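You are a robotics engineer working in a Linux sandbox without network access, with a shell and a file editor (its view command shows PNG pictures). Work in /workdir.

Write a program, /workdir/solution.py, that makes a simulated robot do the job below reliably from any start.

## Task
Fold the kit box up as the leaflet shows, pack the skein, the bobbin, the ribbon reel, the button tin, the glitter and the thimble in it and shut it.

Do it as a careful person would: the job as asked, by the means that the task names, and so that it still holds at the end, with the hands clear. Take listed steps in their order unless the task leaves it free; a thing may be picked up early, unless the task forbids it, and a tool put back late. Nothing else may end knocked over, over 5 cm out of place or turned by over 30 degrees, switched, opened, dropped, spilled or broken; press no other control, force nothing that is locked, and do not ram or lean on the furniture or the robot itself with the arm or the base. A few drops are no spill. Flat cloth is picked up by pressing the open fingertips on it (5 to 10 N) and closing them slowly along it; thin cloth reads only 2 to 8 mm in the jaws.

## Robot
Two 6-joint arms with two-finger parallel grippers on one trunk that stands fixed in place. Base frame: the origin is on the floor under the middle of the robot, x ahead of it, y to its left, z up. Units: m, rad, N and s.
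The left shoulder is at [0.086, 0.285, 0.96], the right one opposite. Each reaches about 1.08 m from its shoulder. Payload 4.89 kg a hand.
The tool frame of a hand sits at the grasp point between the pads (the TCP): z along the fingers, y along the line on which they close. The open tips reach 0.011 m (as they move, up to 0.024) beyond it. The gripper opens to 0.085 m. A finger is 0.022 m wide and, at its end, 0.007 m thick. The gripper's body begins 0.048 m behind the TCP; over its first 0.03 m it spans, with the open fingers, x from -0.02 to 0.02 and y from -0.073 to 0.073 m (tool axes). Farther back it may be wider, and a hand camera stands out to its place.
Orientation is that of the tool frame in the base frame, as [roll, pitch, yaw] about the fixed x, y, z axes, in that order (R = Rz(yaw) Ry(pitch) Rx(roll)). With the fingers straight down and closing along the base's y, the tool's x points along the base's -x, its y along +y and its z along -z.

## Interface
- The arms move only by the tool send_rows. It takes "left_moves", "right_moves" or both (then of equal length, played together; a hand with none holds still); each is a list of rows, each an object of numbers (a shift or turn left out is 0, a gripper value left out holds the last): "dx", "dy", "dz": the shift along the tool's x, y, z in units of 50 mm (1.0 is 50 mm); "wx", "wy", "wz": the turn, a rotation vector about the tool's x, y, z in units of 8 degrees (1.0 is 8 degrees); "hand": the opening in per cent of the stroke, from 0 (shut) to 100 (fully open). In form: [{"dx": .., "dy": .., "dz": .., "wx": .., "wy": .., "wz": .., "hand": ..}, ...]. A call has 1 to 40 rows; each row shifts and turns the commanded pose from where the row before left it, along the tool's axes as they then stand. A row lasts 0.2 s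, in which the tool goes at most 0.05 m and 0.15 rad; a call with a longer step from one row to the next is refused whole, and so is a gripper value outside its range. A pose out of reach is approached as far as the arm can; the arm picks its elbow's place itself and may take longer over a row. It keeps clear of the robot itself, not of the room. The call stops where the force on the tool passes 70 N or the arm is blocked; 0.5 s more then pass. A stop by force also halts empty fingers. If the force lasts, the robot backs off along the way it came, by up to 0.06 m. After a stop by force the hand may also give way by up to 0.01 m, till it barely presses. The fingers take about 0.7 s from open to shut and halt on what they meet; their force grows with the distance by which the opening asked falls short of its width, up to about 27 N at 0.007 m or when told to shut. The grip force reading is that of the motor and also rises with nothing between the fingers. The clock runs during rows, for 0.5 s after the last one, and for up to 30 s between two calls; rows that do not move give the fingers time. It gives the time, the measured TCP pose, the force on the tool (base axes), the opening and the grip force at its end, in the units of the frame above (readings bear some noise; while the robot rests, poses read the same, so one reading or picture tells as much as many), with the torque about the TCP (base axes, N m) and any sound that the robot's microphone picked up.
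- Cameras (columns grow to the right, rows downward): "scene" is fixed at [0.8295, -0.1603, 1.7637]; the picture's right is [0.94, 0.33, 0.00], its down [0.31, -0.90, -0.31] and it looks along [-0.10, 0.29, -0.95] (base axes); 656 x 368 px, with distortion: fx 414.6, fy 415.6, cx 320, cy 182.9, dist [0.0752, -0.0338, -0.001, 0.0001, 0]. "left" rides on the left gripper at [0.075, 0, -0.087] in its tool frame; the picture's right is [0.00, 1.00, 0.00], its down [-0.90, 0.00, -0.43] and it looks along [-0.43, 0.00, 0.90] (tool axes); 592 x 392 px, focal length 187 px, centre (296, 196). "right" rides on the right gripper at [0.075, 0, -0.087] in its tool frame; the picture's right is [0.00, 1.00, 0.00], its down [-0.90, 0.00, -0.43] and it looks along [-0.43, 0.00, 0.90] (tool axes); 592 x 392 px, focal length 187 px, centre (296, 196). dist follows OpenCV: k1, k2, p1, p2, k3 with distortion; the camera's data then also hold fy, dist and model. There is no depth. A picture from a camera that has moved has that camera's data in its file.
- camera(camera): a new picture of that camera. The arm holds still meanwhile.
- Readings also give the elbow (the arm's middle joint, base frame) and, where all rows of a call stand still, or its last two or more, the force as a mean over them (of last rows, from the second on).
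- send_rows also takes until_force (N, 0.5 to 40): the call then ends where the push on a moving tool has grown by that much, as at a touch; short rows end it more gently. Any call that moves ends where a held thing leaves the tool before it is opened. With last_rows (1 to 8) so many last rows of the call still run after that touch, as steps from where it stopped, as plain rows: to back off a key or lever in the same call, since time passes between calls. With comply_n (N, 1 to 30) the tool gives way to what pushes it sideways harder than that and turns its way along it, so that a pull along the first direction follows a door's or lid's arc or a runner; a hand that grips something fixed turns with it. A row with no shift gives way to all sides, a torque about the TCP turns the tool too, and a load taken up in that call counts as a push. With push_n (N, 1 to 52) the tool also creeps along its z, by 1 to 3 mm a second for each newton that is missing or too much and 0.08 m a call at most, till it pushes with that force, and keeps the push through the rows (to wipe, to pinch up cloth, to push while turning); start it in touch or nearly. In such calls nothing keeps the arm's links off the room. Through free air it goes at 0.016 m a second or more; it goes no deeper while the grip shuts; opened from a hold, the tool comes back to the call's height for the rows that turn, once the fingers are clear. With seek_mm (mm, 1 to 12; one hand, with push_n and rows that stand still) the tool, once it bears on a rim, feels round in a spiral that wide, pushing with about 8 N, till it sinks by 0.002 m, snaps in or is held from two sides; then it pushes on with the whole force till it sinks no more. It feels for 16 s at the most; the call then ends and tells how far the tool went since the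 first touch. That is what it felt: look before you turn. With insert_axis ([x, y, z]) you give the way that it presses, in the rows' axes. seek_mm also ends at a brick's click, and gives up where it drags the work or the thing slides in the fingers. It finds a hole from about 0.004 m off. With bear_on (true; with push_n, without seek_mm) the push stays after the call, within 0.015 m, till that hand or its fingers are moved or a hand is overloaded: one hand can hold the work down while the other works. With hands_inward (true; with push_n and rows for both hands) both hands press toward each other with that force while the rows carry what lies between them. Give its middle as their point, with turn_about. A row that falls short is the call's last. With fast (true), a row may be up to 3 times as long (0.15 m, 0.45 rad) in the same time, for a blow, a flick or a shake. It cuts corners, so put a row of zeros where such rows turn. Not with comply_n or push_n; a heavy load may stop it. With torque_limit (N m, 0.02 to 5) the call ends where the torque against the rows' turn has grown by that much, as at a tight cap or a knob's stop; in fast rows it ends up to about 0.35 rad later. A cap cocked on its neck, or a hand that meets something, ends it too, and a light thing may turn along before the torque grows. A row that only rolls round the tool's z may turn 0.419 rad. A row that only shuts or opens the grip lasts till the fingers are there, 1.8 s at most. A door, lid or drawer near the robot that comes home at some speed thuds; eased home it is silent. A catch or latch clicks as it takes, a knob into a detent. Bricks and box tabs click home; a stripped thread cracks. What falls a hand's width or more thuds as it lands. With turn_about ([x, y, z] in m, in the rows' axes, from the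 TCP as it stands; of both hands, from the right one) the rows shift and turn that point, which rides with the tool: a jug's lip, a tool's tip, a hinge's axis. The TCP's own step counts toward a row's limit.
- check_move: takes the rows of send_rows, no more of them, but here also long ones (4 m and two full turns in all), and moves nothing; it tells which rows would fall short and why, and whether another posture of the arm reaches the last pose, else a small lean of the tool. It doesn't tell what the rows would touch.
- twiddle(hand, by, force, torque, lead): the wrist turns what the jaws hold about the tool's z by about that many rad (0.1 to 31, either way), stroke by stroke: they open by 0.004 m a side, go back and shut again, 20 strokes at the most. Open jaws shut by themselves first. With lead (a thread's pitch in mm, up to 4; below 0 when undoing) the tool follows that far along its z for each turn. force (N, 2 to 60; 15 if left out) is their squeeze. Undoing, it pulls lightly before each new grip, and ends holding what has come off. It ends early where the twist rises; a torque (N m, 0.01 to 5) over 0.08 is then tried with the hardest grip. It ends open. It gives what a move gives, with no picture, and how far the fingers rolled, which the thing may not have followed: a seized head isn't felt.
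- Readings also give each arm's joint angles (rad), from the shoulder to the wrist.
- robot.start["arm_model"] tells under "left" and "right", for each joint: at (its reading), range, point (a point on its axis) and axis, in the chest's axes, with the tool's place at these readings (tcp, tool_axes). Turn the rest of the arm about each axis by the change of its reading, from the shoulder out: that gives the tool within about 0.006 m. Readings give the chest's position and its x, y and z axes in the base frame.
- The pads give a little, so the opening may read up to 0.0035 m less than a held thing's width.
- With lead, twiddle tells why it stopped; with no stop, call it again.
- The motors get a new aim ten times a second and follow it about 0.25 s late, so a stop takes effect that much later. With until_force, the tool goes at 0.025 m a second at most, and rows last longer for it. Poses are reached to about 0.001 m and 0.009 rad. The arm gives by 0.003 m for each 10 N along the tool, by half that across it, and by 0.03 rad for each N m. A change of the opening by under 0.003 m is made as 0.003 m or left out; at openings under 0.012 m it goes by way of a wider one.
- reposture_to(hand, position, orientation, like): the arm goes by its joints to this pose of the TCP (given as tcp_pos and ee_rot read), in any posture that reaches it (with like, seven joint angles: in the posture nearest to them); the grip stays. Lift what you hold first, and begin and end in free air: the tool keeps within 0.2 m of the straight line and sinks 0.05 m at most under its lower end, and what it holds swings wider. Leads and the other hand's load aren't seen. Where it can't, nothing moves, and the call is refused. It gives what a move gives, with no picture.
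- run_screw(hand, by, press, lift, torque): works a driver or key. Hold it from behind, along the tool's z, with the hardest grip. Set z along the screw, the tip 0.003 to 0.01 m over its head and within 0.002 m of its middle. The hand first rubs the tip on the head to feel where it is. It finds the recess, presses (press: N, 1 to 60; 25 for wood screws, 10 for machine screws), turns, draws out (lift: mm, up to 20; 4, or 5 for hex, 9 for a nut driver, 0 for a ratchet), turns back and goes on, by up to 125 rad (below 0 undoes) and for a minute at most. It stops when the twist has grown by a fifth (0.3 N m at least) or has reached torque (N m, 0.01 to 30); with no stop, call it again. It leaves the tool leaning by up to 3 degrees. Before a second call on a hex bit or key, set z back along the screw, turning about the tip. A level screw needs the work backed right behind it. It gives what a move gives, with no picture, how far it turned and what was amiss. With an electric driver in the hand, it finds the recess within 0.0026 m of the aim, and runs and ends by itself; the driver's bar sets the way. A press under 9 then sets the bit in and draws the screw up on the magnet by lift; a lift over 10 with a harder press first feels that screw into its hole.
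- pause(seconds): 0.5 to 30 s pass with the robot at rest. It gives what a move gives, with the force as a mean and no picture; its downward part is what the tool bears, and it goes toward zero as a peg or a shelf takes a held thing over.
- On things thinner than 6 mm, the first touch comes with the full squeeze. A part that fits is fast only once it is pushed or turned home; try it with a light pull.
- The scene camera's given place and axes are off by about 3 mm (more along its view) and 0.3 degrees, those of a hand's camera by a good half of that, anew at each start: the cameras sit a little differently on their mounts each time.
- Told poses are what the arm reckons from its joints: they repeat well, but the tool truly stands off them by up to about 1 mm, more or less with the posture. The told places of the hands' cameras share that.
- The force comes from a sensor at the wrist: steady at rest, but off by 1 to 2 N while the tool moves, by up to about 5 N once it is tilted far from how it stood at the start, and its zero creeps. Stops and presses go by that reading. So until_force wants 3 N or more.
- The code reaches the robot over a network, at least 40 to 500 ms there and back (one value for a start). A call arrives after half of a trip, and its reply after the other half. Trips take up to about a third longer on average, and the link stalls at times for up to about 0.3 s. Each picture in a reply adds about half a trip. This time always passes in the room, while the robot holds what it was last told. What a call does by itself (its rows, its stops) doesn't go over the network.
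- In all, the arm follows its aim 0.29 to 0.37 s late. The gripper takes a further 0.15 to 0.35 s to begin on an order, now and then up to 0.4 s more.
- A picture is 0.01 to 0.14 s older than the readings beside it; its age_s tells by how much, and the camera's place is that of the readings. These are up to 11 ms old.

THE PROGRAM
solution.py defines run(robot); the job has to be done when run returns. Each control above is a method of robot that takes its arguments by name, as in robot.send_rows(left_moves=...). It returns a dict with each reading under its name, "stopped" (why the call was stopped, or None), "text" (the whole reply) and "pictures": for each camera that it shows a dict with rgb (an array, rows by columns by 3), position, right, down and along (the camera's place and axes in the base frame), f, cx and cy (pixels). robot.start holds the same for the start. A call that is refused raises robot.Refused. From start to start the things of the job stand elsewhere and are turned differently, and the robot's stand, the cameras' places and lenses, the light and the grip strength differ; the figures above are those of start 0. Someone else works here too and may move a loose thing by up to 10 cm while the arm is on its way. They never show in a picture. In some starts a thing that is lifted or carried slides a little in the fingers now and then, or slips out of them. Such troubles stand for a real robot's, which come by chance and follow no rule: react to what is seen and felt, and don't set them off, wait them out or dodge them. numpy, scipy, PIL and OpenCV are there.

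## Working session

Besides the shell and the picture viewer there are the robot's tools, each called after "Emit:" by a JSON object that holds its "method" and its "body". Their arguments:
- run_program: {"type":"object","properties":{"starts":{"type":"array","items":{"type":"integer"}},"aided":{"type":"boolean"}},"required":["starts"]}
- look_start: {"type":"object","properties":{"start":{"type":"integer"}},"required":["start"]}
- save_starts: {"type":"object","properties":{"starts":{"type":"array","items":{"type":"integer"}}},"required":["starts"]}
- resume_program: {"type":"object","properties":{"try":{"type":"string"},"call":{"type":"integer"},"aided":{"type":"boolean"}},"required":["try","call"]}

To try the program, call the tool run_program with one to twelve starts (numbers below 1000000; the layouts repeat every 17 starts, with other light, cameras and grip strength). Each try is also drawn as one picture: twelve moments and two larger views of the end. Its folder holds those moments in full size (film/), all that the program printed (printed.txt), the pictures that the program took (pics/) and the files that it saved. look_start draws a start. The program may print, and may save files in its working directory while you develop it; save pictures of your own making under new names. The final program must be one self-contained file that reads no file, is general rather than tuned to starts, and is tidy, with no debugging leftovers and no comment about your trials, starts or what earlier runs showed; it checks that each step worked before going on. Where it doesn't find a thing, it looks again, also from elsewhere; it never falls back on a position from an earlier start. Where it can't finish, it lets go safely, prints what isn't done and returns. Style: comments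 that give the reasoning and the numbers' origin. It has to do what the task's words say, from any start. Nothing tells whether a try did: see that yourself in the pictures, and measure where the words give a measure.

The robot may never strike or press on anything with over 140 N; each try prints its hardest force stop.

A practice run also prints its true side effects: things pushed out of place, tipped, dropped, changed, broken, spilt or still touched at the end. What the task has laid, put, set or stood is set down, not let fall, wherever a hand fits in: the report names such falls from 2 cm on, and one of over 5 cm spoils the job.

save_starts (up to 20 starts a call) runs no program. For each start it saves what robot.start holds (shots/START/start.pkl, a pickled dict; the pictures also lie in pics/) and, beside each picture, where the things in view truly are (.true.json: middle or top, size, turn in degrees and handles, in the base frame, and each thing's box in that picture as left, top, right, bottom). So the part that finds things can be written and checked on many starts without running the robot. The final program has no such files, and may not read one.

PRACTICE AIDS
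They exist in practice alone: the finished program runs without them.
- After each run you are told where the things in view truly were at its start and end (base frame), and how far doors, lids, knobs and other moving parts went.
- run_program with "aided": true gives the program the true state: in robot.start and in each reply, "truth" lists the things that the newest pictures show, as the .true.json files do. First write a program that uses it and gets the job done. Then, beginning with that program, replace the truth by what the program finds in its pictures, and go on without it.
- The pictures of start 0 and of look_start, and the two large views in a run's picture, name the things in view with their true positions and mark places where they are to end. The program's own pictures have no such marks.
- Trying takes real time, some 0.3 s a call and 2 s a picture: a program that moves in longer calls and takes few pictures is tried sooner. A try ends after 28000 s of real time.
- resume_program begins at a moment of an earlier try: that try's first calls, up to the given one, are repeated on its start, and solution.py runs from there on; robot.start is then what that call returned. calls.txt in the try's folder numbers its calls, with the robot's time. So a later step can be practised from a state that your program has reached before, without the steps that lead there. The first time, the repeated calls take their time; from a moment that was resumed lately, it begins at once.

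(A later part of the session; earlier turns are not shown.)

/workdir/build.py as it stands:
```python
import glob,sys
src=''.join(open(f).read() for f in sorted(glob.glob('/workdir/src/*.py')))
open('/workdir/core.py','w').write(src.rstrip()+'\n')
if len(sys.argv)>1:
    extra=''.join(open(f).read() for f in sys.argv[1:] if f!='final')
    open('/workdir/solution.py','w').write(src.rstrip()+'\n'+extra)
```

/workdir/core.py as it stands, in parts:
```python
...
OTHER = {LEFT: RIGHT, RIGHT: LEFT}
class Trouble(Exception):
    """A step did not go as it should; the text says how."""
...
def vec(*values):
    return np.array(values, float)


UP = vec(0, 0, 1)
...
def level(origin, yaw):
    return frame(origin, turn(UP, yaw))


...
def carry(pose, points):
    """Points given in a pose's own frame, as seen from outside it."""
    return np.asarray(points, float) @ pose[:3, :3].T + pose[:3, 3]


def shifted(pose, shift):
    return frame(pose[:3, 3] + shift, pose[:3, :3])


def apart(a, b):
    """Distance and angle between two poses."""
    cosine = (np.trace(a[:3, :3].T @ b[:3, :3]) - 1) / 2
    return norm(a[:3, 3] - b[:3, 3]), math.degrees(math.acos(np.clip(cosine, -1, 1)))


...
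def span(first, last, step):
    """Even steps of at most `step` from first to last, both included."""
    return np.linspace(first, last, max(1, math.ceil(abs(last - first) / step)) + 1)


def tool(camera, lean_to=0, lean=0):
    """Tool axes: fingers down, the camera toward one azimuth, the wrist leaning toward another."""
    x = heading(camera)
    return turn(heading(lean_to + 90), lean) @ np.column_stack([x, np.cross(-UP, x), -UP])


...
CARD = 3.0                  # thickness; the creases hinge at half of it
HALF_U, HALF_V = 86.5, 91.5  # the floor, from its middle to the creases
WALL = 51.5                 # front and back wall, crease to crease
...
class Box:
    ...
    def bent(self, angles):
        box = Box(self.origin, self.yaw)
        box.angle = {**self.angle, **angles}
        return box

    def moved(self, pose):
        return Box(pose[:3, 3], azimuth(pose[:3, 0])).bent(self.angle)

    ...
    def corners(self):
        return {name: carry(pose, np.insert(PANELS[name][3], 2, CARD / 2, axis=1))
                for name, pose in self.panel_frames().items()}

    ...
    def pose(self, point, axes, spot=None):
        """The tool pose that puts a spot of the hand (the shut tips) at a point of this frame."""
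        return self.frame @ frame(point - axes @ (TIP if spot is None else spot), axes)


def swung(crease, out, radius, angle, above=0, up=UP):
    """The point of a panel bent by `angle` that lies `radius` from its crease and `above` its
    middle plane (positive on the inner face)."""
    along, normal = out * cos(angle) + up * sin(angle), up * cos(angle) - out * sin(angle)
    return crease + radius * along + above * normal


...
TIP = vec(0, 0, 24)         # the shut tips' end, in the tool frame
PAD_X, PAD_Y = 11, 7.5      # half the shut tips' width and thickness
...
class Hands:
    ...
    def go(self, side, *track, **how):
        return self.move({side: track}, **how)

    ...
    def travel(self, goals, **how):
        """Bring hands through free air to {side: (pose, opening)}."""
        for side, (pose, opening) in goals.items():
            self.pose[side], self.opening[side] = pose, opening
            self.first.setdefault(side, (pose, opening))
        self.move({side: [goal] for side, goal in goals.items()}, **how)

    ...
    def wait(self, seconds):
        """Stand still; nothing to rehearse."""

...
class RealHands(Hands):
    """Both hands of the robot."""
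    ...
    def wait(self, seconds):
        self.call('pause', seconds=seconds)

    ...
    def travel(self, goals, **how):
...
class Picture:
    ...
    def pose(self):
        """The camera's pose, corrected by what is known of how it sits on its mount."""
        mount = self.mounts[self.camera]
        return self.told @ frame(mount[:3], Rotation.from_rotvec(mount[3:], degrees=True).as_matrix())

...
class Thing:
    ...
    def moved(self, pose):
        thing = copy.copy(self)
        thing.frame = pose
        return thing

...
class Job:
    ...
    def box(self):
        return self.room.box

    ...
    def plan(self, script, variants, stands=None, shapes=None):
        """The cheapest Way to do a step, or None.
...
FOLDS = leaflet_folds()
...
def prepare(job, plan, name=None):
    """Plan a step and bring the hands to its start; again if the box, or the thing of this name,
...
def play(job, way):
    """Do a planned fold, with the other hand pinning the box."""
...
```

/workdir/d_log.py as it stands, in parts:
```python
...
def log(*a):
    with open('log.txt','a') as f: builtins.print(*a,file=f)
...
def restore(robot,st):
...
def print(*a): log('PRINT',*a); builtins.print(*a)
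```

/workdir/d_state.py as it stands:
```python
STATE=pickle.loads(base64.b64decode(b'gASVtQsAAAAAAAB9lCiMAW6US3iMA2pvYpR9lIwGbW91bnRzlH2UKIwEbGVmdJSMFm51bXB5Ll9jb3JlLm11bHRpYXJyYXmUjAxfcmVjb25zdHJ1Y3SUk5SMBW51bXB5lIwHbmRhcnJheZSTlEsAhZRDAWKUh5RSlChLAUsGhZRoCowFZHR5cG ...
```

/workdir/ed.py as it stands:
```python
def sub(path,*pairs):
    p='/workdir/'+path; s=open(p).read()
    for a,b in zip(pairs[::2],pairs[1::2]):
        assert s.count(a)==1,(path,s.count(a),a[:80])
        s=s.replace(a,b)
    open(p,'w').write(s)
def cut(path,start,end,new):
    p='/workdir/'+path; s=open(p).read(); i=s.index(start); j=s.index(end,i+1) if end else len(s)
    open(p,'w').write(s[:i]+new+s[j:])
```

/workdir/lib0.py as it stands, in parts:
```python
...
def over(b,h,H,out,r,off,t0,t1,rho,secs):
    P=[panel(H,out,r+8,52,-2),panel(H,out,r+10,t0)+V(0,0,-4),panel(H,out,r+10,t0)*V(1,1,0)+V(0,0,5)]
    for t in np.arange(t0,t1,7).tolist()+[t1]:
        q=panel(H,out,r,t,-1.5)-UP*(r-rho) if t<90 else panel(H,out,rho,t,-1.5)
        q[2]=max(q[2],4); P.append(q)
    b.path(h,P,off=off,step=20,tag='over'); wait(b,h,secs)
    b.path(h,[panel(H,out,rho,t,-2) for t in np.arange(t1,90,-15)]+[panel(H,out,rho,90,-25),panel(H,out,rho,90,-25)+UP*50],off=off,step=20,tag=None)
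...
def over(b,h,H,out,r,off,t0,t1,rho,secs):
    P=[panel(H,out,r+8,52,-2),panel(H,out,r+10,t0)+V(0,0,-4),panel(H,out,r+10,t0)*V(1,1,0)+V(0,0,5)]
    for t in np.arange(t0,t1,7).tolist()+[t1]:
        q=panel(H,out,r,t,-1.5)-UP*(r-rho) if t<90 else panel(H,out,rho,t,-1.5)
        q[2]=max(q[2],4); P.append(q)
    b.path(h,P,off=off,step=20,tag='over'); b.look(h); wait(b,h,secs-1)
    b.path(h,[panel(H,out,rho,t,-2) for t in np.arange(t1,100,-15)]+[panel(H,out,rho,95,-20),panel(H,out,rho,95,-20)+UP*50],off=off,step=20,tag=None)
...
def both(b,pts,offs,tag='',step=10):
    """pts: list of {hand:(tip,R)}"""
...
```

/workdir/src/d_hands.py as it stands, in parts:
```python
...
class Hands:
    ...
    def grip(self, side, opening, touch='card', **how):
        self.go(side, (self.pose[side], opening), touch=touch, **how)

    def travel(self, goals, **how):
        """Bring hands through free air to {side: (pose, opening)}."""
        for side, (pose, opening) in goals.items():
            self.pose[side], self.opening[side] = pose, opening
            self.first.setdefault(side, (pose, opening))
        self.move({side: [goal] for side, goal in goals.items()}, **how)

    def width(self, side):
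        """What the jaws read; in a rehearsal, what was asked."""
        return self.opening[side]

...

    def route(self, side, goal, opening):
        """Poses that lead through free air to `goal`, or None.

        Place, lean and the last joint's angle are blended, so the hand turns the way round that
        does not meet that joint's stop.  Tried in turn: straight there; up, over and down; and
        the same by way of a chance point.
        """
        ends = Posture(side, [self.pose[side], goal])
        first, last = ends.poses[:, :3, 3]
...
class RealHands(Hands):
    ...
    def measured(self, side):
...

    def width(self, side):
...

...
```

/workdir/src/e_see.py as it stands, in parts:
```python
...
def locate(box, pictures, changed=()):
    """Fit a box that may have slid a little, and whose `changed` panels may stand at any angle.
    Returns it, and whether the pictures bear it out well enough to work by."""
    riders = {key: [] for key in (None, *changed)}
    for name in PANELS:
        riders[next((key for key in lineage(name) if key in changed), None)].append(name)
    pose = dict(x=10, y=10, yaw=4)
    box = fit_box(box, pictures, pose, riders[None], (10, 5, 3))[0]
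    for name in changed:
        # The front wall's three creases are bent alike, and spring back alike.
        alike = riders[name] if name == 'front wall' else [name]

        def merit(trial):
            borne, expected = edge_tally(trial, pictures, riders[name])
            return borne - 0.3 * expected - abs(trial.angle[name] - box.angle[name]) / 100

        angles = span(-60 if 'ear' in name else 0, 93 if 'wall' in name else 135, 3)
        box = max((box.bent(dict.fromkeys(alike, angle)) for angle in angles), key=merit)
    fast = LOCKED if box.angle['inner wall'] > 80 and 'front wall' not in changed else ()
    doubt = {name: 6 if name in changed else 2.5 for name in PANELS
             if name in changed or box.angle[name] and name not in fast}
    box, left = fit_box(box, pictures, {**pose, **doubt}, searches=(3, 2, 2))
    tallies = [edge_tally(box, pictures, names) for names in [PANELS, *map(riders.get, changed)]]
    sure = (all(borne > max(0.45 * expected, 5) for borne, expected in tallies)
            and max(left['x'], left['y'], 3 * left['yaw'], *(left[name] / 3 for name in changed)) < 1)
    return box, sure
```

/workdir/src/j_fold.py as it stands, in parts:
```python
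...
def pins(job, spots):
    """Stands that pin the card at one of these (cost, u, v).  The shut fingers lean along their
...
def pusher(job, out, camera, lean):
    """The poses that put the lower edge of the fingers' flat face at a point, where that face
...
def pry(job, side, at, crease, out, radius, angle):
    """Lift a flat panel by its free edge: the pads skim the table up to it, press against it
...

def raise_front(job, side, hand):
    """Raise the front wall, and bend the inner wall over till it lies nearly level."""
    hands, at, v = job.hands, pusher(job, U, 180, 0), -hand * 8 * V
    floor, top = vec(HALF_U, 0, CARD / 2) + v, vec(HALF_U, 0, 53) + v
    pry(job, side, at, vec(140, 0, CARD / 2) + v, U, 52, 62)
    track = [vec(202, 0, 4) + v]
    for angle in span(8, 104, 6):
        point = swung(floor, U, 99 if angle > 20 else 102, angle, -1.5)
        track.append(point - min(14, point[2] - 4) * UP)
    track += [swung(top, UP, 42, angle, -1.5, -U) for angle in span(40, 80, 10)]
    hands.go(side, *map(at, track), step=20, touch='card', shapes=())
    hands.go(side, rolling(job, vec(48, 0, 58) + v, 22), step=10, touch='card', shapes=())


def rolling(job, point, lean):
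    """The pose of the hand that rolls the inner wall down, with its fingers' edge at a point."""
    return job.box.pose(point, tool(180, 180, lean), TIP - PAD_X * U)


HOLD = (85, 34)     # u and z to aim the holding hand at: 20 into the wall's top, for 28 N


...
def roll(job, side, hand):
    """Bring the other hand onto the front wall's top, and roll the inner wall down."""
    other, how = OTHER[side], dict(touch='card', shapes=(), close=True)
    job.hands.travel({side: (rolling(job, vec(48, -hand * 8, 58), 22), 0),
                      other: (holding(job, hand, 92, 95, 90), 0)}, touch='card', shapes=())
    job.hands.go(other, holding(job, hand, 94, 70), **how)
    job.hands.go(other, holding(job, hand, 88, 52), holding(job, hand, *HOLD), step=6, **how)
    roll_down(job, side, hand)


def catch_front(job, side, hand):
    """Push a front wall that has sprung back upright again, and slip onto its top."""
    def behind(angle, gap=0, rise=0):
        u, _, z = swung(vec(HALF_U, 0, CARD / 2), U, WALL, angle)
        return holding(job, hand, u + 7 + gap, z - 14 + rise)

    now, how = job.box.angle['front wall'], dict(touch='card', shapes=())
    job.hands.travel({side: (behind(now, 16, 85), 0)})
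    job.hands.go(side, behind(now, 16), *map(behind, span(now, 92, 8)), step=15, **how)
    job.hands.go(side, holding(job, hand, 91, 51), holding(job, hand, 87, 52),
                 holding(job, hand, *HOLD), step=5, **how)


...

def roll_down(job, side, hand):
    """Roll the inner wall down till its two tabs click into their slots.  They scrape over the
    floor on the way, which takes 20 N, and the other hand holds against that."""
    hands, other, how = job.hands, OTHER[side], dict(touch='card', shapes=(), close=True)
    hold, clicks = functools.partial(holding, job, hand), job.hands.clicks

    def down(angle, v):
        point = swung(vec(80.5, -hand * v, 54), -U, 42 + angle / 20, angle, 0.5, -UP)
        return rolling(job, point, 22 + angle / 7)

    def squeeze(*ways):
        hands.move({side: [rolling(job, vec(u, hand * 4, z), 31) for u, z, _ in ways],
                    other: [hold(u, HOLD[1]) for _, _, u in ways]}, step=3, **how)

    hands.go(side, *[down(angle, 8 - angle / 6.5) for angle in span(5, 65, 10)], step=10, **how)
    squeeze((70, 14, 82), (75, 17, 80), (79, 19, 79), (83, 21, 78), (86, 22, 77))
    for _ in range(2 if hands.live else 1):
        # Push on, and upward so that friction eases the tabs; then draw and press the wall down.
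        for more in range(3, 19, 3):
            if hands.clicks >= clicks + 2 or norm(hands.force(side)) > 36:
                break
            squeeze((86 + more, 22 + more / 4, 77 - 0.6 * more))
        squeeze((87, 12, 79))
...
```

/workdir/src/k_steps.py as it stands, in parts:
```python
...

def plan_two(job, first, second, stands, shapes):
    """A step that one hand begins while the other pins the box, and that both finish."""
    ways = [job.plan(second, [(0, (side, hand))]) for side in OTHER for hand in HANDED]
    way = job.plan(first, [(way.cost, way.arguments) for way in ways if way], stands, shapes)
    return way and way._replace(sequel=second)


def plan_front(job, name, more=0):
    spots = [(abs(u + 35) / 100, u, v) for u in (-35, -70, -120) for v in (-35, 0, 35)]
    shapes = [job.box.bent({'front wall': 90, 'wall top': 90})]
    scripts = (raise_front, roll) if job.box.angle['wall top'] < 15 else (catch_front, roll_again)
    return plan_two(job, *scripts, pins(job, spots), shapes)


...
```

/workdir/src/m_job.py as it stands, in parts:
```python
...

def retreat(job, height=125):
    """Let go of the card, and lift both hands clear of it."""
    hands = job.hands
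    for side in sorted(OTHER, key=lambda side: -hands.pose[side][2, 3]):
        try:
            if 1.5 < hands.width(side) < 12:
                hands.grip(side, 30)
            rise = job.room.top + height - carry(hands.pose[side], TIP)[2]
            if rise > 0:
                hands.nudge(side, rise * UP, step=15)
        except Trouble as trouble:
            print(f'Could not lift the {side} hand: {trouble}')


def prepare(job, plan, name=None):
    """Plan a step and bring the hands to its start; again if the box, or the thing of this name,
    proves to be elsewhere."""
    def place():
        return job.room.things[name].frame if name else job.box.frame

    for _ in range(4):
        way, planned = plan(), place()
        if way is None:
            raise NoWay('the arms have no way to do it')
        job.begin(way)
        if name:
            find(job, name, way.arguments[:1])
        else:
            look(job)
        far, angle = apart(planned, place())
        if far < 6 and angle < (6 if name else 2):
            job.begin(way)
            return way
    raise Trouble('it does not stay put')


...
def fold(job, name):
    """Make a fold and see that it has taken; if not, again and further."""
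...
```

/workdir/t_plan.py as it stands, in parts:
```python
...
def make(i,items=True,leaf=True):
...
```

```bash
cd /workdir; cp -r src tmp/src_046; cat > e.py <<'E'
from ed import *
cut('src/j_fold.py','def raise_front(','def roll_down(','''def crease_front(job, side):
    """Raise the front wall, and iron its top over.  That strip is only 6.5 wide, so a push far
    out on the inner wall may bend the next crease alone; one 10 from that crease bends both."""
    hands, at, how = job.hands, pusher(job, U, 180, 0), dict(touch='card', shapes=())
    if job.box.corners()['inner wall'][:, 2].max() < job.room.top + 11:
        pry(job, side, at, vec(140, 0, CARD / 2), U, 52, 62)
    else:
        hands.travel({side: (at(vec(202, 0, 90)), 0)})
    track = [vec(202, 0, 4)]
    for angle in span(8, 80, 6):
        point = swung(vec(HALF_U, 0, CARD / 2), U, 99 if angle > 20 else 102, angle, -1.5)
        track.append(point - min(14, point[2] - 4) * UP)
    hands.go(side, *map(at, track), step=20, **how)
    ironing = [job.box.pose(vec(u, 0, z), tool(180, 180, lean), TIP + PAD_X * U)
               for u, z, lean in ((88, 74, 0), (78, 67, 8), (71, 58, 16), (68, 47, 22))]
    hands.go(side, *ironing, step=4, **how)
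    hands.wait(2)
    hands.go(side, ironing[2], at(vec(90, 0, 85)), at(vec(140, 0, 115)), step=15, **how)
    job.box.angle.update({'front wall': 50, 'wall top': 45, 'inner wall': 25})


def rolling(job, point, lean):
    """The pose of the hand that rolls the inner wall down, with its fingers' edge at a point."""
    return job.box.pose(point, tool(180, 180, lean), TIP - PAD_X * U)


HOLD = (85, 34)     # u and z to aim the holding hand at: 20 into the wall's top, for 28 N


def holding(job, hand, u, z, v=11, camera=50):
    """The pose of the hand that holds the front wall's top, from the right (`hand` -1) or the
    left (1).  Its tips' lower edge slopes down outward, so it presses down and in at once; with
    `camera` 0 that edge is level."""
    axes = tool(180 + hand * camera, hand * 90, 30)
    return job.box.pose(vec(u, hand * v, z), axes, TIP + hand * 7 * V)


def raise_front(job, side, hand, creased):
    """Push the creased front wall upright from outside, and slip onto its top."""
    def behind(angle, gap=0, rise=0):
        u, _, z = swung(vec(HALF_U, 0, CARD / 2), U, WALL, angle)
        return holding(job, hand, u + 7 + gap, z - 14 + rise)

    if not creased:
        crease_front(job, side)
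    now, how = job.box.angle['front wall'], dict(touch='card', shapes=())
    job.hands.travel({side: (behind(now, 20, 85), 0)})
    job.hands.go(side, behind(now, 20), *map(behind, span(now, 92, 8)), step=15, **how)
    job.hands.go(side, holding(job, hand, 91, 54), holding(job, hand, 86, 53),
                 holding(job, hand, *HOLD), step=5, **how)


def roll(job, side, hand, creased):
    """Bring the other hand onto the inner wall, and roll that down."""
    other = OTHER[side]
    job.hands.travel({side: (holding(job, hand, *HOLD), 0),
                      other: (rolling(job, vec(20, -hand * 25, 115), 22), 0)}, touch='card', shapes=())
    job.hands.go(other, rolling(job, vec(44, -hand * 8, 70), 22), touch='card', shapes=(), close=True)
    roll_down(job, other, hand)


''')
sub('src/j_fold.py','42 + angle / 20','38 + angle / 15')
sub('src/k_steps.py','''def plan_two(job, first, second, stands, shapes):''','''def plan_two(job, first, second, stands, shapes, *more):''',
'[(0, (side, hand))]) for side','[(0, (side, hand, *more))]) for side',
'''    scripts = (raise_front, roll) if job.box.angle['wall top'] < 15 else (catch_front, roll_again)
    return plan_two(job, *scripts, pins(job, spots), shapes)''','''    return plan_two(job, raise_front, roll, pins(job, spots), shapes, job.box.angle['front wall'] > 25)''')
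E
python e.py
cat > d_x.py <<'E'

_c2=RealHands.call
PEEK=[False]
def _peek(self,control,**kw):
    r=_c2(self,control,**kw)
    if PEEK[0] and control=='send_rows': _c2(self,'camera',camera='scene')
    return r
RealHands.call=_peek
@guarded
def run(robot):
    job=restore(robot,STATE)
    way=prepare(job,lambda: plan_front(job,'front wall'))
    PEEK[0]=True
    play(job,way)
E
python build.py d_log.py d_state.py d_x.py; sed -n 1,40p t_plan.py
```

```text
from dev import *
from fake import Fake
import sys
rooms=pickle.load(open('/workdir/rooms.pkl','rb'))
def make(i,items=True,leaf=True):
    job=Job(Fake(i)); r=rooms[i]; job.room.table=r['table']; job.room.leaflet=r['leaflet'] if leaf else level(vec(3000,3000,740),0); job.room.box=Box(*r['box'])
    if items: job.room.things={n:Thing(n,level(vec(*p[:2],740),y if n=='skein' else 0)) for n,(p,y) in r['items'].items()}
    for s in OTHER: job.hands.pose[s]=job.hands.home(s)
    return job
```

Emit:
{"method": "resume_program", "body": {"try": "045_start16", "call": 120, "aided": true}}

```text
start 16: the program ran to its end; ended at 212 s after 0 calls; force stops 0; side effects: none; picture: runs/048_start16/film.png
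truly, at the start (base frame, m): kit box middle [0.617, 0.22, 0.741], turned 117.0 degrees; skein middle [0.99, 0.381, 0.756], turned 103.0 degrees; kit box inside top [0.615, 0.219, 0.743], turned 117.0 degrees; bobbin middle [0.831, 0.401, 0.753], turned 69.0 degrees; ribbon reel middle [1.043, 0.114, 0.749], turned 134.0 degrees; button tin middle [0.893, 0.241, 0.75], turned -65.0 degrees; glitter middle [0.905, 0.427, 0.752], turned -152.0 degrees; thimble middle [0.836, 0.118, 0.751], turned -77.0 degrees; leaflet middle [0.645, 0.545, 0.873], turned -1.0 degrees; kit box left back ear middle [0.571, 0.065, 0.741], turned to 0.0 degrees (shut 90.0, open 0.0); kit box left lid wing middle [0.468, 0.023, 0.741], turned to 0.0 degrees (shut 90.0, open 0.0); kit box right side middle [0.563, 0.324, 0.741], turned to 0.0 degrees (shut 90.0, open 0.0); kit box right back ear middle [0.464, 0.272, 0.741], turned to 0.0 degrees (shut 90.0, open 0.0); kit box right front ear middle [0.662, 0.376, 0.741], turned to -0.0 degrees (shut 90.0, open 0.0); kit box left side middle [0.671, 0.116, 0.741], turned to 0.0 degrees (shut 90.0, open 0.0); kit box right lid wing middle [0.37, 0.212, 0.741], turned to 0.0 degrees (shut 90.0, open 0.0)
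truly, at the end (base frame, m): kit box middle [0.621, 0.221, 0.741], turned 118.0 degrees; skein middle [0.99, 0.381, 0.756], turned 103.0 degrees; kit box inside top [0.62, 0.22, 0.743], turned 118.0 degrees; bobbin middle [0.831, 0.401, 0.753], turned 69.0 degrees; ribbon reel middle [1.043, 0.114, 0.749], turned 134.0 degrees; button tin middle [0.893, 0.241, 0.75], turned -65.0 degrees; glitter middle [0.905, 0.427, 0.752], turned -152.0 degrees; thimble middle [0.836, 0.118, 0.751], turned -77.0 degrees; kit box right back ear middle [0.52, 0.24, 0.768], turned to 94.1 degrees (shut 90.0, open 0.0); kit box left front ear middle [0.723, 0.203, 0.768], turned to 91.8 degrees (shut 90.0, open 0.0); kit box left side middle [0.664, 0.139, 0.767], turned to 89.0 degrees (shut 90.0, open 0.0); kit box back wall middle [0.522, 0.169, 0.742], turned to 0.0 degrees (shut 90.0, open 0.0); kit box right front ear middle [0.665, 0.315, 0.768], turned to 91.9 degrees (shut 90.0, open 0.0); kit box front wall middle [0.721, 0.273, 0.742], turned to 0.0 degrees (shut 90.0, open 0.0); kit box left back ear middle [0.578, 0.127, 0.767], turned to 92.5 degrees (shut 90.0, open 0.0); kit box right side middle [0.578, 0.303, 0.767], turned to 88.4 degrees (shut 90.0, open 0.0)
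truly, parts that move: kit box left back ear turns from 90 (shut) to 0 (open) degrees: 0 at the start, 0 to 92.5 on the way, 92.5 at the end; kit box left lid wing turns from 90 (shut) to 0 (open) degrees: 0 at the start, 0 to 0 on the way, 0 at the end; kit box right side turns from 90 (shut) to 0 (open) degrees: 0 at the start, 0 to 88.4 on the way, 88.4 at the end; kit box right back ear turns from 90 (shut) to 0 (open) degrees: 0 at the start, 0 to 94.1 on the way, 94.1 at the end; kit box right front ear turns from 90 (shut) to 0 (open) degrees: -0 at the start, -0 to 91.9 on the way, 91.9 at the end; kit box left side turns from 90 (shut) to 0 (open) degrees: 0 at the start, 0 to 89 on the way, 89 at the end; kit box right lid wing turns from 90 (shut) to 0 (open) degrees: 0 at the start, 0 to 0 on the way, 0 at the end; kit box left front ear turns from 90 (shut) to 0 (open) degrees: 91.8 at the start, 91.8 to 91.8 on the way, 91.8 at the end
Traceback (most recent call last):
  File "solution.py", line 2355, in run
    try: f(robot)
         ~^^^^^^^
  File "solution.py", line 2402, in run
    way=prepare(job,lambda: plan_front(job,'front wall'))
  File "solution.py", line 2173, in prepare
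    raise NoWay('the arms have no way to do it')
<run_path>.NoWay: the arms have no way to do it
```

```bash
cd /workdir; cat > lg.sh <<'E'
#!/bin/bash
# lg.sh RUN N : last N log lines, compact, with the peek merged onto the move's line
tail -$2 /workdir/runs/$1*/log.txt | grep -v "  off " | sed 's/r\[-1[0-9][0-9].*w0//; s/l\[-1[0-9][0-9].*w0//; s/[rl][fb]e=[0-9]*//g; s/[rl]s=[0-9]*//g; s/tilt0//; s/\. / /g; s/  */ /g' | awk '/ pic scene/{sub(/^[0-9]* pic scene/,""); printf " ||%s", $0; next}{printf "\n%s",$0}' | cut -c1-200; echo
E
chmod +x lg.sh; ./lg.sh 048 70
```

```text
Traceback (most recent call last):
 File "solution.py", line 2355, in run
 try: f(robot)
 ~^^^^^^^
 File "solution.py", line 2402, in run
 way=prepare(job,lambda: plan_front(job,'front wall'))
 File "solution.py", line 2173, in prepare
 raise NoWay('the arms have no way to do it')
<run_path>.NoWay: the arms have no way to do it
```

```bash
cd /workdir; export OMP_NUM_THREADS=1 OPENBLAS_NUM_THREADS=1; cat > t_x.py <<'E'
from t_plan import *
A=list(FOLDS)
job=make(16,items=False,leaf=False); job.room.table=None
base=job.box
for n in A[:6]: base=base.bent(FOLDS[n].angles)
def costs(x,y,yaw):
    job.room.box=base.moved(level(vec(x,y,740),yaw))
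    spots = [(abs(u + 35) / 100, u, v) for u in (-35, -70, -120) for v in (-35, 0, 35)]
    shapes = [job.box.bent({'front wall': 90, 'wall top': 90})]
    a=job.plan(crease_front,[(0,(s,)) for s in OTHER],pins(job,spots),shapes)
    both=plan_front(job,'front wall')
    job.room.box=job.box.bent({'front wall':50,'wall top':45,'inner wall':25})
    b=plan_front(job,'front wall')
    f=lambda w:'%4.1f%s'%(w.cost,w.arguments[0][0]) if w else '  -  '
    return f(a)+'/'+f(b)+'/'+f(both)
for yaw in (-30,0,28):
    print('yaw',yaw)
    for x in (520,620,700):
        print(x,' | '.join(costs(x,y,yaw) for y in (-100,50,220,350)))
E
time python t_x.py
```

```text
yaw -30
520  1.8r/ 7.8r/ 8.4r |  1.8r/ 7.8r/ 8.3r |  2.0l/ 7.8r/ 8.7r |  4.0l/ 8.1r/  -  
620  1.9r/ 7.9r/ 8.5r |  1.8r/ 7.9r/ 8.4r |  2.0l/ 8.0r/  -   |  2.6l/ 8.2r/  -  
700  1.9r/ 8.1r/ 8.7r |  1.9r/ 8.0r/ 8.6r |  2.1l/ 8.1r/  -   |  3.1l/ 9.4r/  -  
yaw 0
520  1.9l/ 7.8r/ 8.5l |  1.9r/ 7.8l/ 8.5r |  2.0l/ 7.9l/ 8.6l |  2.0l/ 8.1r/  -  
620  2.1r/ 8.0r/ 8.7r |  2.1l/ 8.0l/ 8.7l |  2.1l/ 8.0l/ 8.8l |  2.1l/  -  /  -  
700  2.7r/ 8.1l/ 9.4r |   -  / 8.1r/  -   |  2.2l/ 8.2l/ 8.9l |  2.2l/  -  /  -  
yaw 28
520  1.8l/ 7.8l/ 8.3l |  1.8l/ 7.8l/ 8.4l |  1.9l/ 7.8l/ 8.5l |  2.1l/ 8.0l/ 8.7l
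620  1.8l/ 7.9l/ 8.4l |  1.9l/ 7.9l/ 8.5l |  1.9l/ 8.0l/ 8.6l |  2.1l/  -  /  -  
700   -  / 8.1l/  -   |  1.9l/ 8.1l/ 8.6l |  2.0l/ 8.2l/ 8.8l |  2.2l/  -  /  -  
real	0m16.068s
user	0m15.698s
sys	0m0.364s
```

```bash
cd /workdir; cp src/j_fold.py tmp/j_fold_catch.py; cp src/k_steps.py tmp/k_steps_catch.py; cp tmp/src_046/j_fold.py tmp/src_046/k_steps.py src/; cat > e.py <<'E'
from ed import *
cut('src/j_fold.py','def raise_front(','def rolling(','''def raise_front(job, side, hand):
    """Raise the front wall, iron its top over, and hold the inner wall about level.  The top is
    only 6.5 wide, so a push far out may bend the crease beyond it alone; one at 10 bends both."""
    hands, at, v = job.hands, pusher(job, U, 180, 0), -hand * 8 * V
    how = dict(touch='card', shapes=())
    if job.box.corners()['inner wall'][:, 2].max() < job.room.top + 11:
        pry(job, side, at, vec(140, 0, CARD / 2) + v, U, 52, 62)
    else:
        hands.travel({side: (at(vec(202, 0, 90) + v), 0)})
    track = [vec(202, 0, 4) + v]
    for angle in span(8, 80, 6):
        point = swung(vec(HALF_U, 0, CARD / 2) + v, U, 99 if angle > 20 else 102, angle, -1.5)
        track.append(point - min(14, point[2] - 4) * UP)
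    hands.go(side, *map(at, track), step=20, **how)
    hands.go(side, *[job.box.pose(vec(u, 0, z) + v, tool(180, 180, lean), TIP + PAD_X * U)
                     for u, z, lean in ((88, 74, 0), (78, 67, 8), (71, 58, 16), (68, 47, 22))],
             step=4, **how)
    hands.go(side, rolling(job, vec(48, 0, 52) + v, 22), step=10, **how)


''')
sub('src/j_fold.py','42 + angle / 20','38 + angle / 15','vec(48, -hand * 8, 58)','vec(48, -hand * 8, 52)','span(5, 65, 10)','span(15, 65, 10)')
E
python e.py; python build.py d_log.py d_state.py d_x.py
```

```text
(no output)
```

Emit:
{"method": "resume_program", "body": {"try": "045_start16", "call": 120, "aided": true}}

```text
start 16: the program ran to its end; ended at 284 s after 66 calls; force stops 0; side effects: none; picture: runs/049_start16/film.png
truly, at the start (base frame, m): kit box middle [0.617, 0.22, 0.741], turned 117.0 degrees; skein middle [0.99, 0.381, 0.756], turned 103.0 degrees; kit box inside top [0.615, 0.219, 0.743], turned 117.0 degrees; bobbin middle [0.831, 0.401, 0.753], turned 69.0 degrees; ribbon reel middle [1.043, 0.114, 0.749], turned 134.0 degrees; button tin middle [0.893, 0.241, 0.75], turned -65.0 degrees; glitter middle [0.905, 0.427, 0.752], turned -152.0 degrees; thimble middle [0.836, 0.118, 0.751], turned -77.0 degrees; leaflet middle [0.645, 0.545, 0.873], turned -1.0 degrees; kit box left back ear middle [0.571, 0.065, 0.741], turned to 0.0 degrees (shut 90.0, open 0.0); kit box left lid wing middle [0.468, 0.023, 0.741], turned to 0.0 degrees (shut 90.0, open 0.0); kit box right side middle [0.563, 0.324, 0.741], turned to 0.0 degrees (shut 90.0, open 0.0); kit box right back ear middle [0.464, 0.272, 0.741], turned to 0.0 degrees (shut 90.0, open 0.0); kit box right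 front ear middle [0.662, 0.376, 0.741], turned to -0.0 degrees (shut 90.0, open 0.0); kit box left side middle [0.671, 0.116, 0.741], turned to 0.0 degrees (shut 90.0, open 0.0); kit box right lid wing middle [0.37, 0.212, 0.741], turned to 0.0 degrees (shut 90.0, open 0.0)
truly, at the end (base frame, m): kit box middle [0.617, 0.216, 0.741], turned 117.0 degrees; skein middle [0.99, 0.381, 0.756], turned 103.0 degrees; kit box inside top [0.615, 0.215, 0.743], turned 117.0 degrees; bobbin middle [0.831, 0.401, 0.753], turned 69.0 degrees; ribbon reel middle [1.043, 0.114, 0.749], turned 134.0 degrees; button tin middle [0.893, 0.241, 0.75], turned -65.0 degrees; thimble middle [0.836, 0.118, 0.751], turned -77.0 degrees; kit box left front ear middle [0.718, 0.199, 0.766], turned to 91.3 degrees (shut 90.0, open 0.0); kit box left side middle [0.658, 0.135, 0.767], turned to 91.9 degrees (shut 90.0, open 0.0); kit box right side middle [0.574, 0.297, 0.767], turned to 90.4 degrees (shut 90.0, open 0.0); kit box right front ear middle [0.661, 0.309, 0.767], turned to 91.7 degrees (shut 90.0, open 0.0); kit box inner wall middle [0.735, 0.277, 0.8], turned to 54.4 degrees (shut 90.0, open 0.0); kit box front wall middle [0.712, 0.265, 0.756], turned to 34.4 degrees (shut 90.0, open 0.0); kit box right back ear middle [0.515, 0.234, 0.767], turned to 93.8 degrees (shut 90.0, open 0.0); kit box left back ear middle [0.572, 0.123, 0.766], turned to 92.2 degrees (shut 90.0, open 0.0); kit box wall top middle [0.733, 0.276, 0.772], turned to 2.9 degrees (shut 90.0, open 0.0)
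truly, parts that move: kit box left back ear turns from 90 (shut) to 0 (open) degrees: 0 at the start, 0 to 92.5 on the way, 92.2 at the end; kit box left lid wing turns from 90 (shut) to 0 (open) degrees: 0 at the start, 0 to 0 on the way, 0 at the end; kit box right side turns from 90 (shut) to 0 (open) degrees: 0 at the start, 0 to 90.4 on the way, 90.4 at the end; kit box right back ear turns from 90 (shut) to 0 (open) degrees: 0 at the start, 0 to 94.1 on the way, 93.8 at the end; kit box right front ear turns from 90 (shut) to 0 (open) degrees: -0 at the start, -0 to 92 on the way, 91.7 at the end; kit box left side turns from 90 (shut) to 0 (open) degrees: 0 at the start, 0 to 91.9 on the way, 91.9 at the end; kit box right lid wing turns from 90 (shut) to 0 (open) degrees: 0 at the start, 0 to 0 on the way, 0 at the end; kit box left front ear turns from 90 (shut) to 0 (open) degrees: 91.8 at the start, 90.5 to 91.9 on the way, 91.3 at the end
```

```bash
cd /workdir; ./lg.sh 049 50
```

```text
 || true@[-0.6 -1.6] 0.4 fw=3 wt=14 iw=48
139 t234 L[206.6 8.4 28.6] F[0 1 2.] w0  || true@[-0.1 -0.8] 0.4 wt=2 iw=21
141 t238 L[116.9 8.2 84.7] F[ 3 -1 1.] w0  || true@[-0.1 -0.8] 0.4 tilt1 fw=56 wt=11 iw=42
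143 t242 L[78.8 8.2 54.9] F[ 3 2 10.] w0  || true@[-0.1 -0.8] 0.4 fw=72 wt=15 iw=105
145 t244 L[38 8.1 47.2] F[1 2 0.] w0  || true@[-0.1 -0.8] 0.4 fw=35 iw=55
147 t246 R[-119.4 -35.5 76.5] F[ 0 -0 -1.] w0  || true@[-0.1 -0.8] 0.4 fw=35 wt=3 iw=55
149 t251 R[ 97.3 -85.8 96.5] F[-1 0 -1.] w0  || true@[-0.1 -0.8] 0.4 fw=35 wt=3 iw=55
151 t252 R[99.3 -7.1 71.5] F[ 1 -0 0.] w0  || true@[-0.1 -0.8] 0.4 fw=35 wt=3 iw=55
153 t255 l[36.8 9.6 43.8] F[-4 7 -6.] w0 R[90 -9.4 39.2] F[ 6 -6 8.] w0  || true@[-0.1 -0.8] 0.4 fw=35 wt=3 iw=55
155 t257 L[54.2 -2.2 8.7] F[0 1 2.] w0  || true@[-0.1 -0.8] 0.4 fw=35 wt=3 iw=55
157 t260 L[74.1 -4.2 15.5] F[-12 1 -2.] w0 R[83.1 -8.7 37.4] F[13 0 2.] w0  || true@[ 4.8 -2.2] 0.4 fw=35 wt=3 iw=55
159 t261 L[74.7 -5 16.5] F[-21 1 -3.] w0 R[81.6 -9.2 38.1] F[22 0 4.] w0  || true@[ 4.8 -2.2] 0.4 fw=35 wt=3 iw=55
161 t262 L[75.5 -5.4 17.1] F[-29 1 -1.] w0 R[81.9 -9.6 38.6] F[30 1 2.] w0  || true@[ 4.8 -2.2] 0.4 fw=35 wt=3 iw=55
163 t264 L[76.1 -5.7 17.7] F[-38 -1 -2.] w0 R[82.1 -9.6 39 ] F[38 2 2.] w0  || true@[ 4.8 -2.2] 0.4 fw=35 wt=3 iw=55
165 t266 L[77.3 -4 9.1] F[-10 5 7.] w0 R[84.4 -9.2 35.6] F[12 -3 -1.] w0  || true@[ 4.8 -2.2] 0.4 fw=35 wt=3 iw=55
167 t268 l[77.9 -4.2 8.6] F[-4 -0 8.] w0 R[82.7 -6.2 40.4] F[ 4 -1 5.] w0  || true@[ 4.3 -3.1] 0.4 fw=35 wt=3 iw=55
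169 t270 L[80.4 0.5 14.3] F[-0 21 -2.] w0 R[ 81.3 -15 37.5] F[ 2 -21 2.] w0  || true@[ 3.9 -1.7] 0.4 fw=35 wt=3 iw=55
171 t271 L[81 -0.1 15.2] F[-8 21 -2.] w0 R[ 81.7 -15.4 38.4] F[ 9 -20 2.] w0  || true@[ 3.9 -1.7] 0.4 fw=35 wt=3 iw=55
173 t272 L[82 -0.8 16 ] F[-17 21 -2.] w0 R[ 82.5 -16.3 39 ] F[ 17 -19 3.] w0  || true@[ 3.9 -1.7] 0.4 fw=35 wt=3 iw=55
175 t273 L[82.3 -1 16.5] F[-23 19 -1.] w0 R[ 82.5 -16.3 39.5] F[ 25 -18 2.] w0  || true@[ 3.9 -1.7] 0.4 fw=35 wt=3 iw=55
177 t275 L[82.6 -1.4 16.8] F[-34 19 -1.] w0 R[ 82.6 -16.5 40.1] F[ 35 -18 1.] w0  || true@[ 3.9 -1.7] 0.4 fw=35 wt=3 iw=55
179 t277 L[79.7 -2.7 9.1] F[-2 10 8.] w0 R[ 84.1 -11.4 36.8] F[ 5 -8 2.] w0  || true@[ 3.8 -4 ] -0.6 fw=35 wt=3 iw=54
181 t279 l[78.6 -3.8 8.5] F[-4 2 8.] w0 R[82.8 -6.7 40.8] F[ 7 -2 6.] w0  || true@[ 1.1 -4.8] -0.6 fw=35 wt=3 iw=54
183 t282 L[17 -3.7 77.4] F[1 2 0.] w0 R[85.4 -5.8 35.8] F[ 1 -1 0.] w0  || true@[-6.4 -4.2] -0.6 fw=34 wt=3 iw=54
185 t284 R[ 91.3 -84.5 112 ] F[ 1 -1 -0.] w0  || true@[-6.4 -4.2] -0.6 fw=34 iw=54
```

```bash
cd /workdir; cat > e.py <<'E'
from ed import *
cut('src/j_fold.py','def raise_front(','def rolling(','''def raise_front(job, side, hand):
    """Raise the front wall, iron its top over, and hold the inner wall about level."""
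    hands, at, v = job.hands, pusher(job, U, 180, 0), -hand * 8 * V
    floor, top = vec(HALF_U, 0, CARD / 2) + v, vec(HALF_U, 0, 53) + v
    how = dict(touch='card', shapes=())
    if job.box.corners()['inner wall'][:, 2].max() < job.room.top + 11:
        pry(job, side, at, vec(140, 0, CARD / 2) + v, U, 52, 62)
    else:
        hands.travel({side: (at(vec(202, 0, 90) + v), 0)})
    track = [vec(202, 0, 4) + v]
    for angle in span(8, 104, 6):
        point = swung(floor, U, 99 if angle > 20 else 102, angle, -1.5)
        track.append(point - min(14, point[2] - 4) * UP)
    # The top is only 6.5 wide, so that push may have bent the crease beyond it alone.  The wall is
    # let back and pushed up again at 8 from that crease, where the top has twice its leverage.
    track += [vec(u, 0, z) + v for u, z in ((105, 92), (152, 80), (150, 54))]
    hands.go(side, *map(at, track), step=20, **how)
    hands.go(side, *[at(swung(floor, U, 65, angle)) for angle in span(56, 92, 9)], step=10, **how)
    hands.go(side, *[job.box.pose(swung(top, UP, 14.5, angle, 0, -U), tool(180, 180, angle / 5),
                                  TIP + PAD_X * U) for angle in span(30, 110, 10)], **how)
    hands.go(side, rolling(job, vec(48, 0, 55) + v, 22), step=10, **how)


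''')
sub('src/j_fold.py','vec(48, -hand * 8, 52)','vec(48, -hand * 8, 55)')
E
python e.py; python build.py d_log.py d_state.py d_x.py
```

```text
(no output)
```

Emit:
{"method": "resume_program", "body": {"try": "045_start16", "call": 120, "aided": true}}

```text
start 16: the program ran to its end; ended at 274 s after 52 calls; force stops 0; side effects: none; picture: runs/050_start16/film.png
truly, at the start (base frame, m): kit box middle [0.617, 0.22, 0.741], turned 117.0 degrees; skein middle [0.99, 0.381, 0.756], turned 103.0 degrees; kit box inside top [0.615, 0.219, 0.743], turned 117.0 degrees; bobbin middle [0.831, 0.401, 0.753], turned 69.0 degrees; ribbon reel middle [1.043, 0.114, 0.749], turned 134.0 degrees; button tin middle [0.893, 0.241, 0.75], turned -65.0 degrees; glitter middle [0.905, 0.427, 0.752], turned -152.0 degrees; thimble middle [0.836, 0.118, 0.751], turned -77.0 degrees; leaflet middle [0.645, 0.545, 0.873], turned -1.0 degrees; kit box left back ear middle [0.571, 0.065, 0.741], turned to 0.0 degrees (shut 90.0, open 0.0); kit box left lid wing middle [0.468, 0.023, 0.741], turned to 0.0 degrees (shut 90.0, open 0.0); kit box right side middle [0.563, 0.324, 0.741], turned to 0.0 degrees (shut 90.0, open 0.0); kit box right back ear middle [0.464, 0.272, 0.741], turned to 0.0 degrees (shut 90.0, open 0.0); kit box right front ear middle [0.662, 0.376, 0.741], turned to -0.0 degrees (shut 90.0, open 0.0); kit box left side middle [0.671, 0.116, 0.741], turned to 0.0 degrees (shut 90.0, open 0.0); kit box right lid wing middle [0.37, 0.212, 0.741], turned to 0.0 degrees (shut 90.0, open 0.0)
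truly, at the end (base frame, m): kit box middle [0.624, 0.232, 0.742], turned 113.0 degrees; skein middle [0.99, 0.381, 0.756], turned 103.0 degrees; kit box inside top [0.622, 0.231, 0.743], turned 113.0 degrees; bobbin middle [0.831, 0.401, 0.753], turned 69.0 degrees; ribbon reel middle [1.043, 0.114, 0.749], turned 134.0 degrees; button tin middle [0.893, 0.241, 0.75], turned -65.0 degrees; thimble middle [0.836, 0.118, 0.751], turned -77.0 degrees; kit box wall top middle [0.701, 0.264, 0.792], turned to 92.2 degrees (shut 90.0, open 0.0); kit box left side middle [0.659, 0.147, 0.767], turned to 89.9 degrees (shut 90.0, open 0.0); kit box inner wall middle [0.697, 0.263, 0.767], turned to 87.0 degrees (shut 90.0, open 0.0); kit box left front ear middle [0.725, 0.207, 0.767], turned to 89.6 degrees (shut 90.0, open 0.0); kit box front wall middle [0.704, 0.265, 0.767], turned to 89.5 degrees (shut 90.0, open 0.0); kit box left back ear middle [0.572, 0.142, 0.767], turned to 92.3 degrees (shut 90.0, open 0.0); kit box right side middle [0.588, 0.316, 0.767], turned to 89.7 degrees (shut 90.0, open 0.0); kit box right back ear middle [0.524, 0.259, 0.767], turned to 93.8 degrees (shut 90.0, open 0.0); kit box right front ear middle [0.677, 0.322, 0.767], turned to 89.6 degrees (shut 90.0, open 0.0)
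truly, parts that move: kit box left back ear turns from 90 (shut) to 0 (open) degrees: 0 at the start, 0 to 92.5 on the way, 92.3 at the end; kit box left lid wing turns from 90 (shut) to 0 (open) degrees: 0 at the start, 0 to 0 on the way, 0 at the end; kit box right side turns from 90 (shut) to 0 (open) degrees: 0 at the start, 0 to 89.7 on the way, 89.7 at the end; kit box right back ear turns from 90 (shut) to 0 (open) degrees: 0 at the start, 0 to 94.1 on the way, 93.8 at the end; kit box right front ear turns from 90 (shut) to 0 (open) degrees: -0 at the start, -0 to 92.1 on the way, 89.6 at the end; kit box left side turns from 90 (shut) to 0 (open) degrees: 0 at the start, 0 to 89.9 on the way, 89.9 at the end; kit box right lid wing turns from 90 (shut) to 0 (open) degrees: 0 at the start, 0 to 0 on the way, 0 at the end; kit box left front ear turns from 90 (shut) to 0 (open) degrees: 91.8 at the start, 89.5 to 92 on the way, 89.6 at the end
```

```bash
cd /workdir; ./lg.sh 050 42
```

```text
 || true@[-0.8 -1.4] 0.4 
133 t228 L[210.6 8.7 0.2] F[0 0 4.] w0  || true@[-0.8 -1.4] 0.4 
135 t230 L[202.9 10.1 2.1] F[18 2 0.] w0  || true@[-1.2 -0 ] 0.4 
137 t233 L[178.1 9.5 43.6] F[8 4 6.] w0  || true@[-1.2 -0 ] 0.4 wt=15 iw=47
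139 t234 L[207.2 8.3 28.8] F[-0 1 1.] w0  || true@[-1.2 -0 ] 0.4 wt=3 iw=20
141 t240 L[161.2 8.5 53.8] F[1 1 0.] w0  || true@[-1.2 -0 ] 0.4 fw=40 wt=4 iw=24
143 t243 L[95.9 8.5 66.9] F[2 1 1.] w0  || true@[-1.2 -0 ] 0.4 fw=88 wt=4 iw=21
145 t246 L[82.5 8 57.3] F[-0 2 12.] w0  || true@[-1.2 -0 ] 0.4 fw=89 wt=74 iw=38
147 t248 L[37.7 8.5 51.6] F[0 1 1.] w0  || true@[-0.3 -0.5] 0.4 fw=90 wt=64 iw=36
149 t250 R[-119.6 -35.4 76.1] F[ 0 -1 -1.] w0  || true@[-0.3 -0.5] 0.4 fw=88 wt=64 iw=38
151 t254 R[ 97.5 -86.2 96.5] F[-1 0 -1.] w0  || true@[-0.3 -0.5] 0.4 fw=85 wt=65 iw=38
153 t256 R[99.5 -7.8 71.3] F[ 1 -1 0.] w0  || true@[-0.3 -0.5] 0.4 fw=85 wt=65 iw=39
155 t258 l[36.6 8.8 49.4] F[-4 4 -3.] w0 R[93.9 -8.8 55.4] F[ 9 -2 32.] w0  || true@[-0.3 -0.5] 0.4 fw=83 wt=72 iw=32
157 t260 L[52 -1.2 12 ] F[-5 4 4.] w0 r[92.9 -8.7 54.7] F[-1 -3 32.] w0  || true@[-0.3 -0.5] 0.4 tilt4 fw=88 wt=87 iw=68
159 t263 L[67.4 -3.8 13.5] F[-25 4 -2.] w0 R[92.3 -9.6 55.3] F[22 0 30.] w0  || true@[5.5 2.1] -1.6 fw=91 wt=74 iw=94
161 t264 L[70.3 -3.9 13.9] F[-26 4 -2.] w0 R[92.4 -9.6 55.4] F[29 -0 29.] w0  || true@[5.5 2.1] -1.6 fw=91 wt=70 iw=103
163 t266 L[74.4 -4.5 15.7] F[-29 4 1.] w0 R[ 88.8 -10.8 55.6] F[26 -2 29.] w0 ['heard: click, click'] || true@[5.1 5.7] -4.6 fw=90 wt=80 iw=100
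165 t267 L[74.3 -4.4 8.9] F[-12 3 6.] w0 R[ 89.1 -10.9 55.7] F[ 3 -7 32.] w0  || true@[5.1 5.7] -4.6 fw=90 wt=81 iw=100
167 t270 l[75.3 -4.5 8.8] F[-8 2 6.] w0 R[85.8 -9.4 54.7] F[ 4 -9 30.] w0  || true@[6 5.2] -4.6 fw=90 wt=89 iw=91
169 t273 L[15.4 -4 79.3] F[ 0 1 -1.] w0 R[88.6 -8.7 54.2] F[-3 -8 30.] w0  || true@[7.4 5.6] -4.6 tilt2 fw=90 wt=92 iw=87
171 t274 R[ 92.6 -84.5 112.5] F[ 0 -1 1.] w0  || true@[6.9 7 ] -4.6 fw=90 wt=92 iw=87
```

```bash
cd /workdir; cat > e.py <<'E'
from ed import *
sub('src/j_fold.py',
'''                                  TIP + PAD_X * U) for angle in span(30, 110, 10)], **how)
    hands.go(side, rolling(job, vec(48, 0, 55) + v, 22), step=10, **how)
''','''                                  TIP + PAD_X * U) for angle in span(30, 110, 10)], **how)
    hands.expect_height(side, 50, 60)       # 57 on a top that lies flat, 62 on one that stands
    hands.go(side, rolling(job, vec(62, 0, 53) + v, 22), step=10, **how)
''',
'vec(48, -hand * 8, 55)','vec(62, -hand * 8, 53)',
'HOLD = (85, 34) ','HOLD = (83, 34) ',
'holding(job, hand, 88, 52), holding(job, hand, *HOLD), step=6','holding(job, hand, 87, 52), holding(job, hand, *HOLD), step=6',
'''holding(job, hand, 91, 51), holding(job, hand, 87, 52),''','''holding(job, hand, 91, 54), holding(job, hand, 86, 53),''',
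'''    other = OTHER[side]
    job.hands.travel({side: (holding(job, hand, *HOLD), 0),''','''    other = OTHER[side]
    job.hands.expect_height(side, *ON_TOP)
    job.hands.travel({side: (holding(job, hand, *HOLD), 0),''',
'''vec(44, -hand * 8, 70), 22)''','''vec(58, -hand * 8, 68), 22)''',
'''-U, 38 + angle / 15, angle''','''-U, 13 + 0.45 * angle, angle''',
'''    hands.go(side, *[down(angle, 8 - angle / 6.5) for angle in span(15, 65, 10)], step=10, **how)
''','''    hands.expect_height(other, *ON_TOP)
    hands.go(side, *[down(angle, 8 - angle / 6.5) for angle in span(25, 65, 10)], step=10, **how)
''',
'''for 28 N
''','''for 28 N
ON_TOP = (50, 58)   # the height that its tips then stay at
''')
sub('src/d_hands.py','''    def route(self, side, goal, opening):''','''    def expect_height(self, side, least, most):
        """The same for the height over the table at which something holds the tips up."""

    def route(self, side, goal, opening):''',
'''    def travel(self, goals, **how):
        goals = {side: (pose''','''    def expect_height(self, side, least, most):
        height = carry(self.measured(side), TIP)[2] - self.room.top
        if not least <= height <= most:
            raise Trouble(f'the {side} hand came to rest {height:.0f} mm high, not {least} to {most}')

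    def travel(self, goals, **how):
        goals = {side: (pose''')
sub('src/k_steps.py',"if job.box.angle['wall top'] < 15 else","if rolled < 65 else",
"    scripts = (raise_front","    rolled = job.box.angle['wall top'] + job.box.angle['inner wall']\n    scripts = (raise_front")
sub('src/e_see.py','''        # The front wall's three creases are bent alike, and spring back alike.
        alike = riders[name] if name == 'front wall' else [name]

        def merit''','''        def merit''',
'''        box = max((box.bent(dict.fromkeys(alike, angle)) for angle in angles), key=merit)
''','''        # The front wall's three creases are mostly bent alike, and spring back alike.
        for alike in [riders[name], ['inner wall'], [name]] if name == 'front wall' else [[name]]:
            box = max((box.bent(dict.fromkeys(alike, angle)) for angle in angles), key=merit)
''')
cut('src/m_job.py','def retreat','def prepare','''def retreat(job, height=125):
    """Let go of the card, and draw both hands back along their fingers, which takes them apart."""
    hands = job.hands
    for side in sorted(OTHER, key=lambda side: -hands.pose[side][2, 3]):
        try:
            if 1.5 < hands.width(side) < 12:
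                hands.grip(side, 30)
            rise, back = job.room.top + height - carry(hands.pose[side], TIP)[2], -hands.pose[side][:3, 2]
            if rise > 0:
                first = shifted(hands.pose[side], min(rise, 70) * back / max(back[2], 0.7))
                hands.go(side, first, shifted(first, max(rise - 70, 0) * UP), step=15)
        except Trouble as trouble:
            print(f'Could not lift the {side} hand: {trouble}')


''')
E
python e.py
cat > d_x.py <<'E'

_c2=RealHands.call
PEEK=[False]
def _peek(self,control,**kw):
    r=_c2(self,control,**kw)
    if PEEK[0] and control=='send_rows': _c2(self,'camera',camera='scene')
    return r
RealHands.call=_peek
_rd=roll_down
FIRST=[True]
def roll_down(job,side,hand):
    if job.hands.live and FIRST[0]:
        FIRST[0]=False
        job.hands.go(side,*[rolling(job,swung(vec(80.5, -hand * (8-a/6.5), 54), -U, 13+0.45*a, a, 0.5, -UP),22+a/7) for a in span(25,65,10)],step=10)
        raise Trouble('test')
    _rd(job,side,hand)
@guarded
def run(robot):
    job=restore(robot,STATE)
    PEEK[0]=True
    fold(job,'front wall')
E
python build.py d_log.py d_state.py d_x.py
```

```text
(no output)
```

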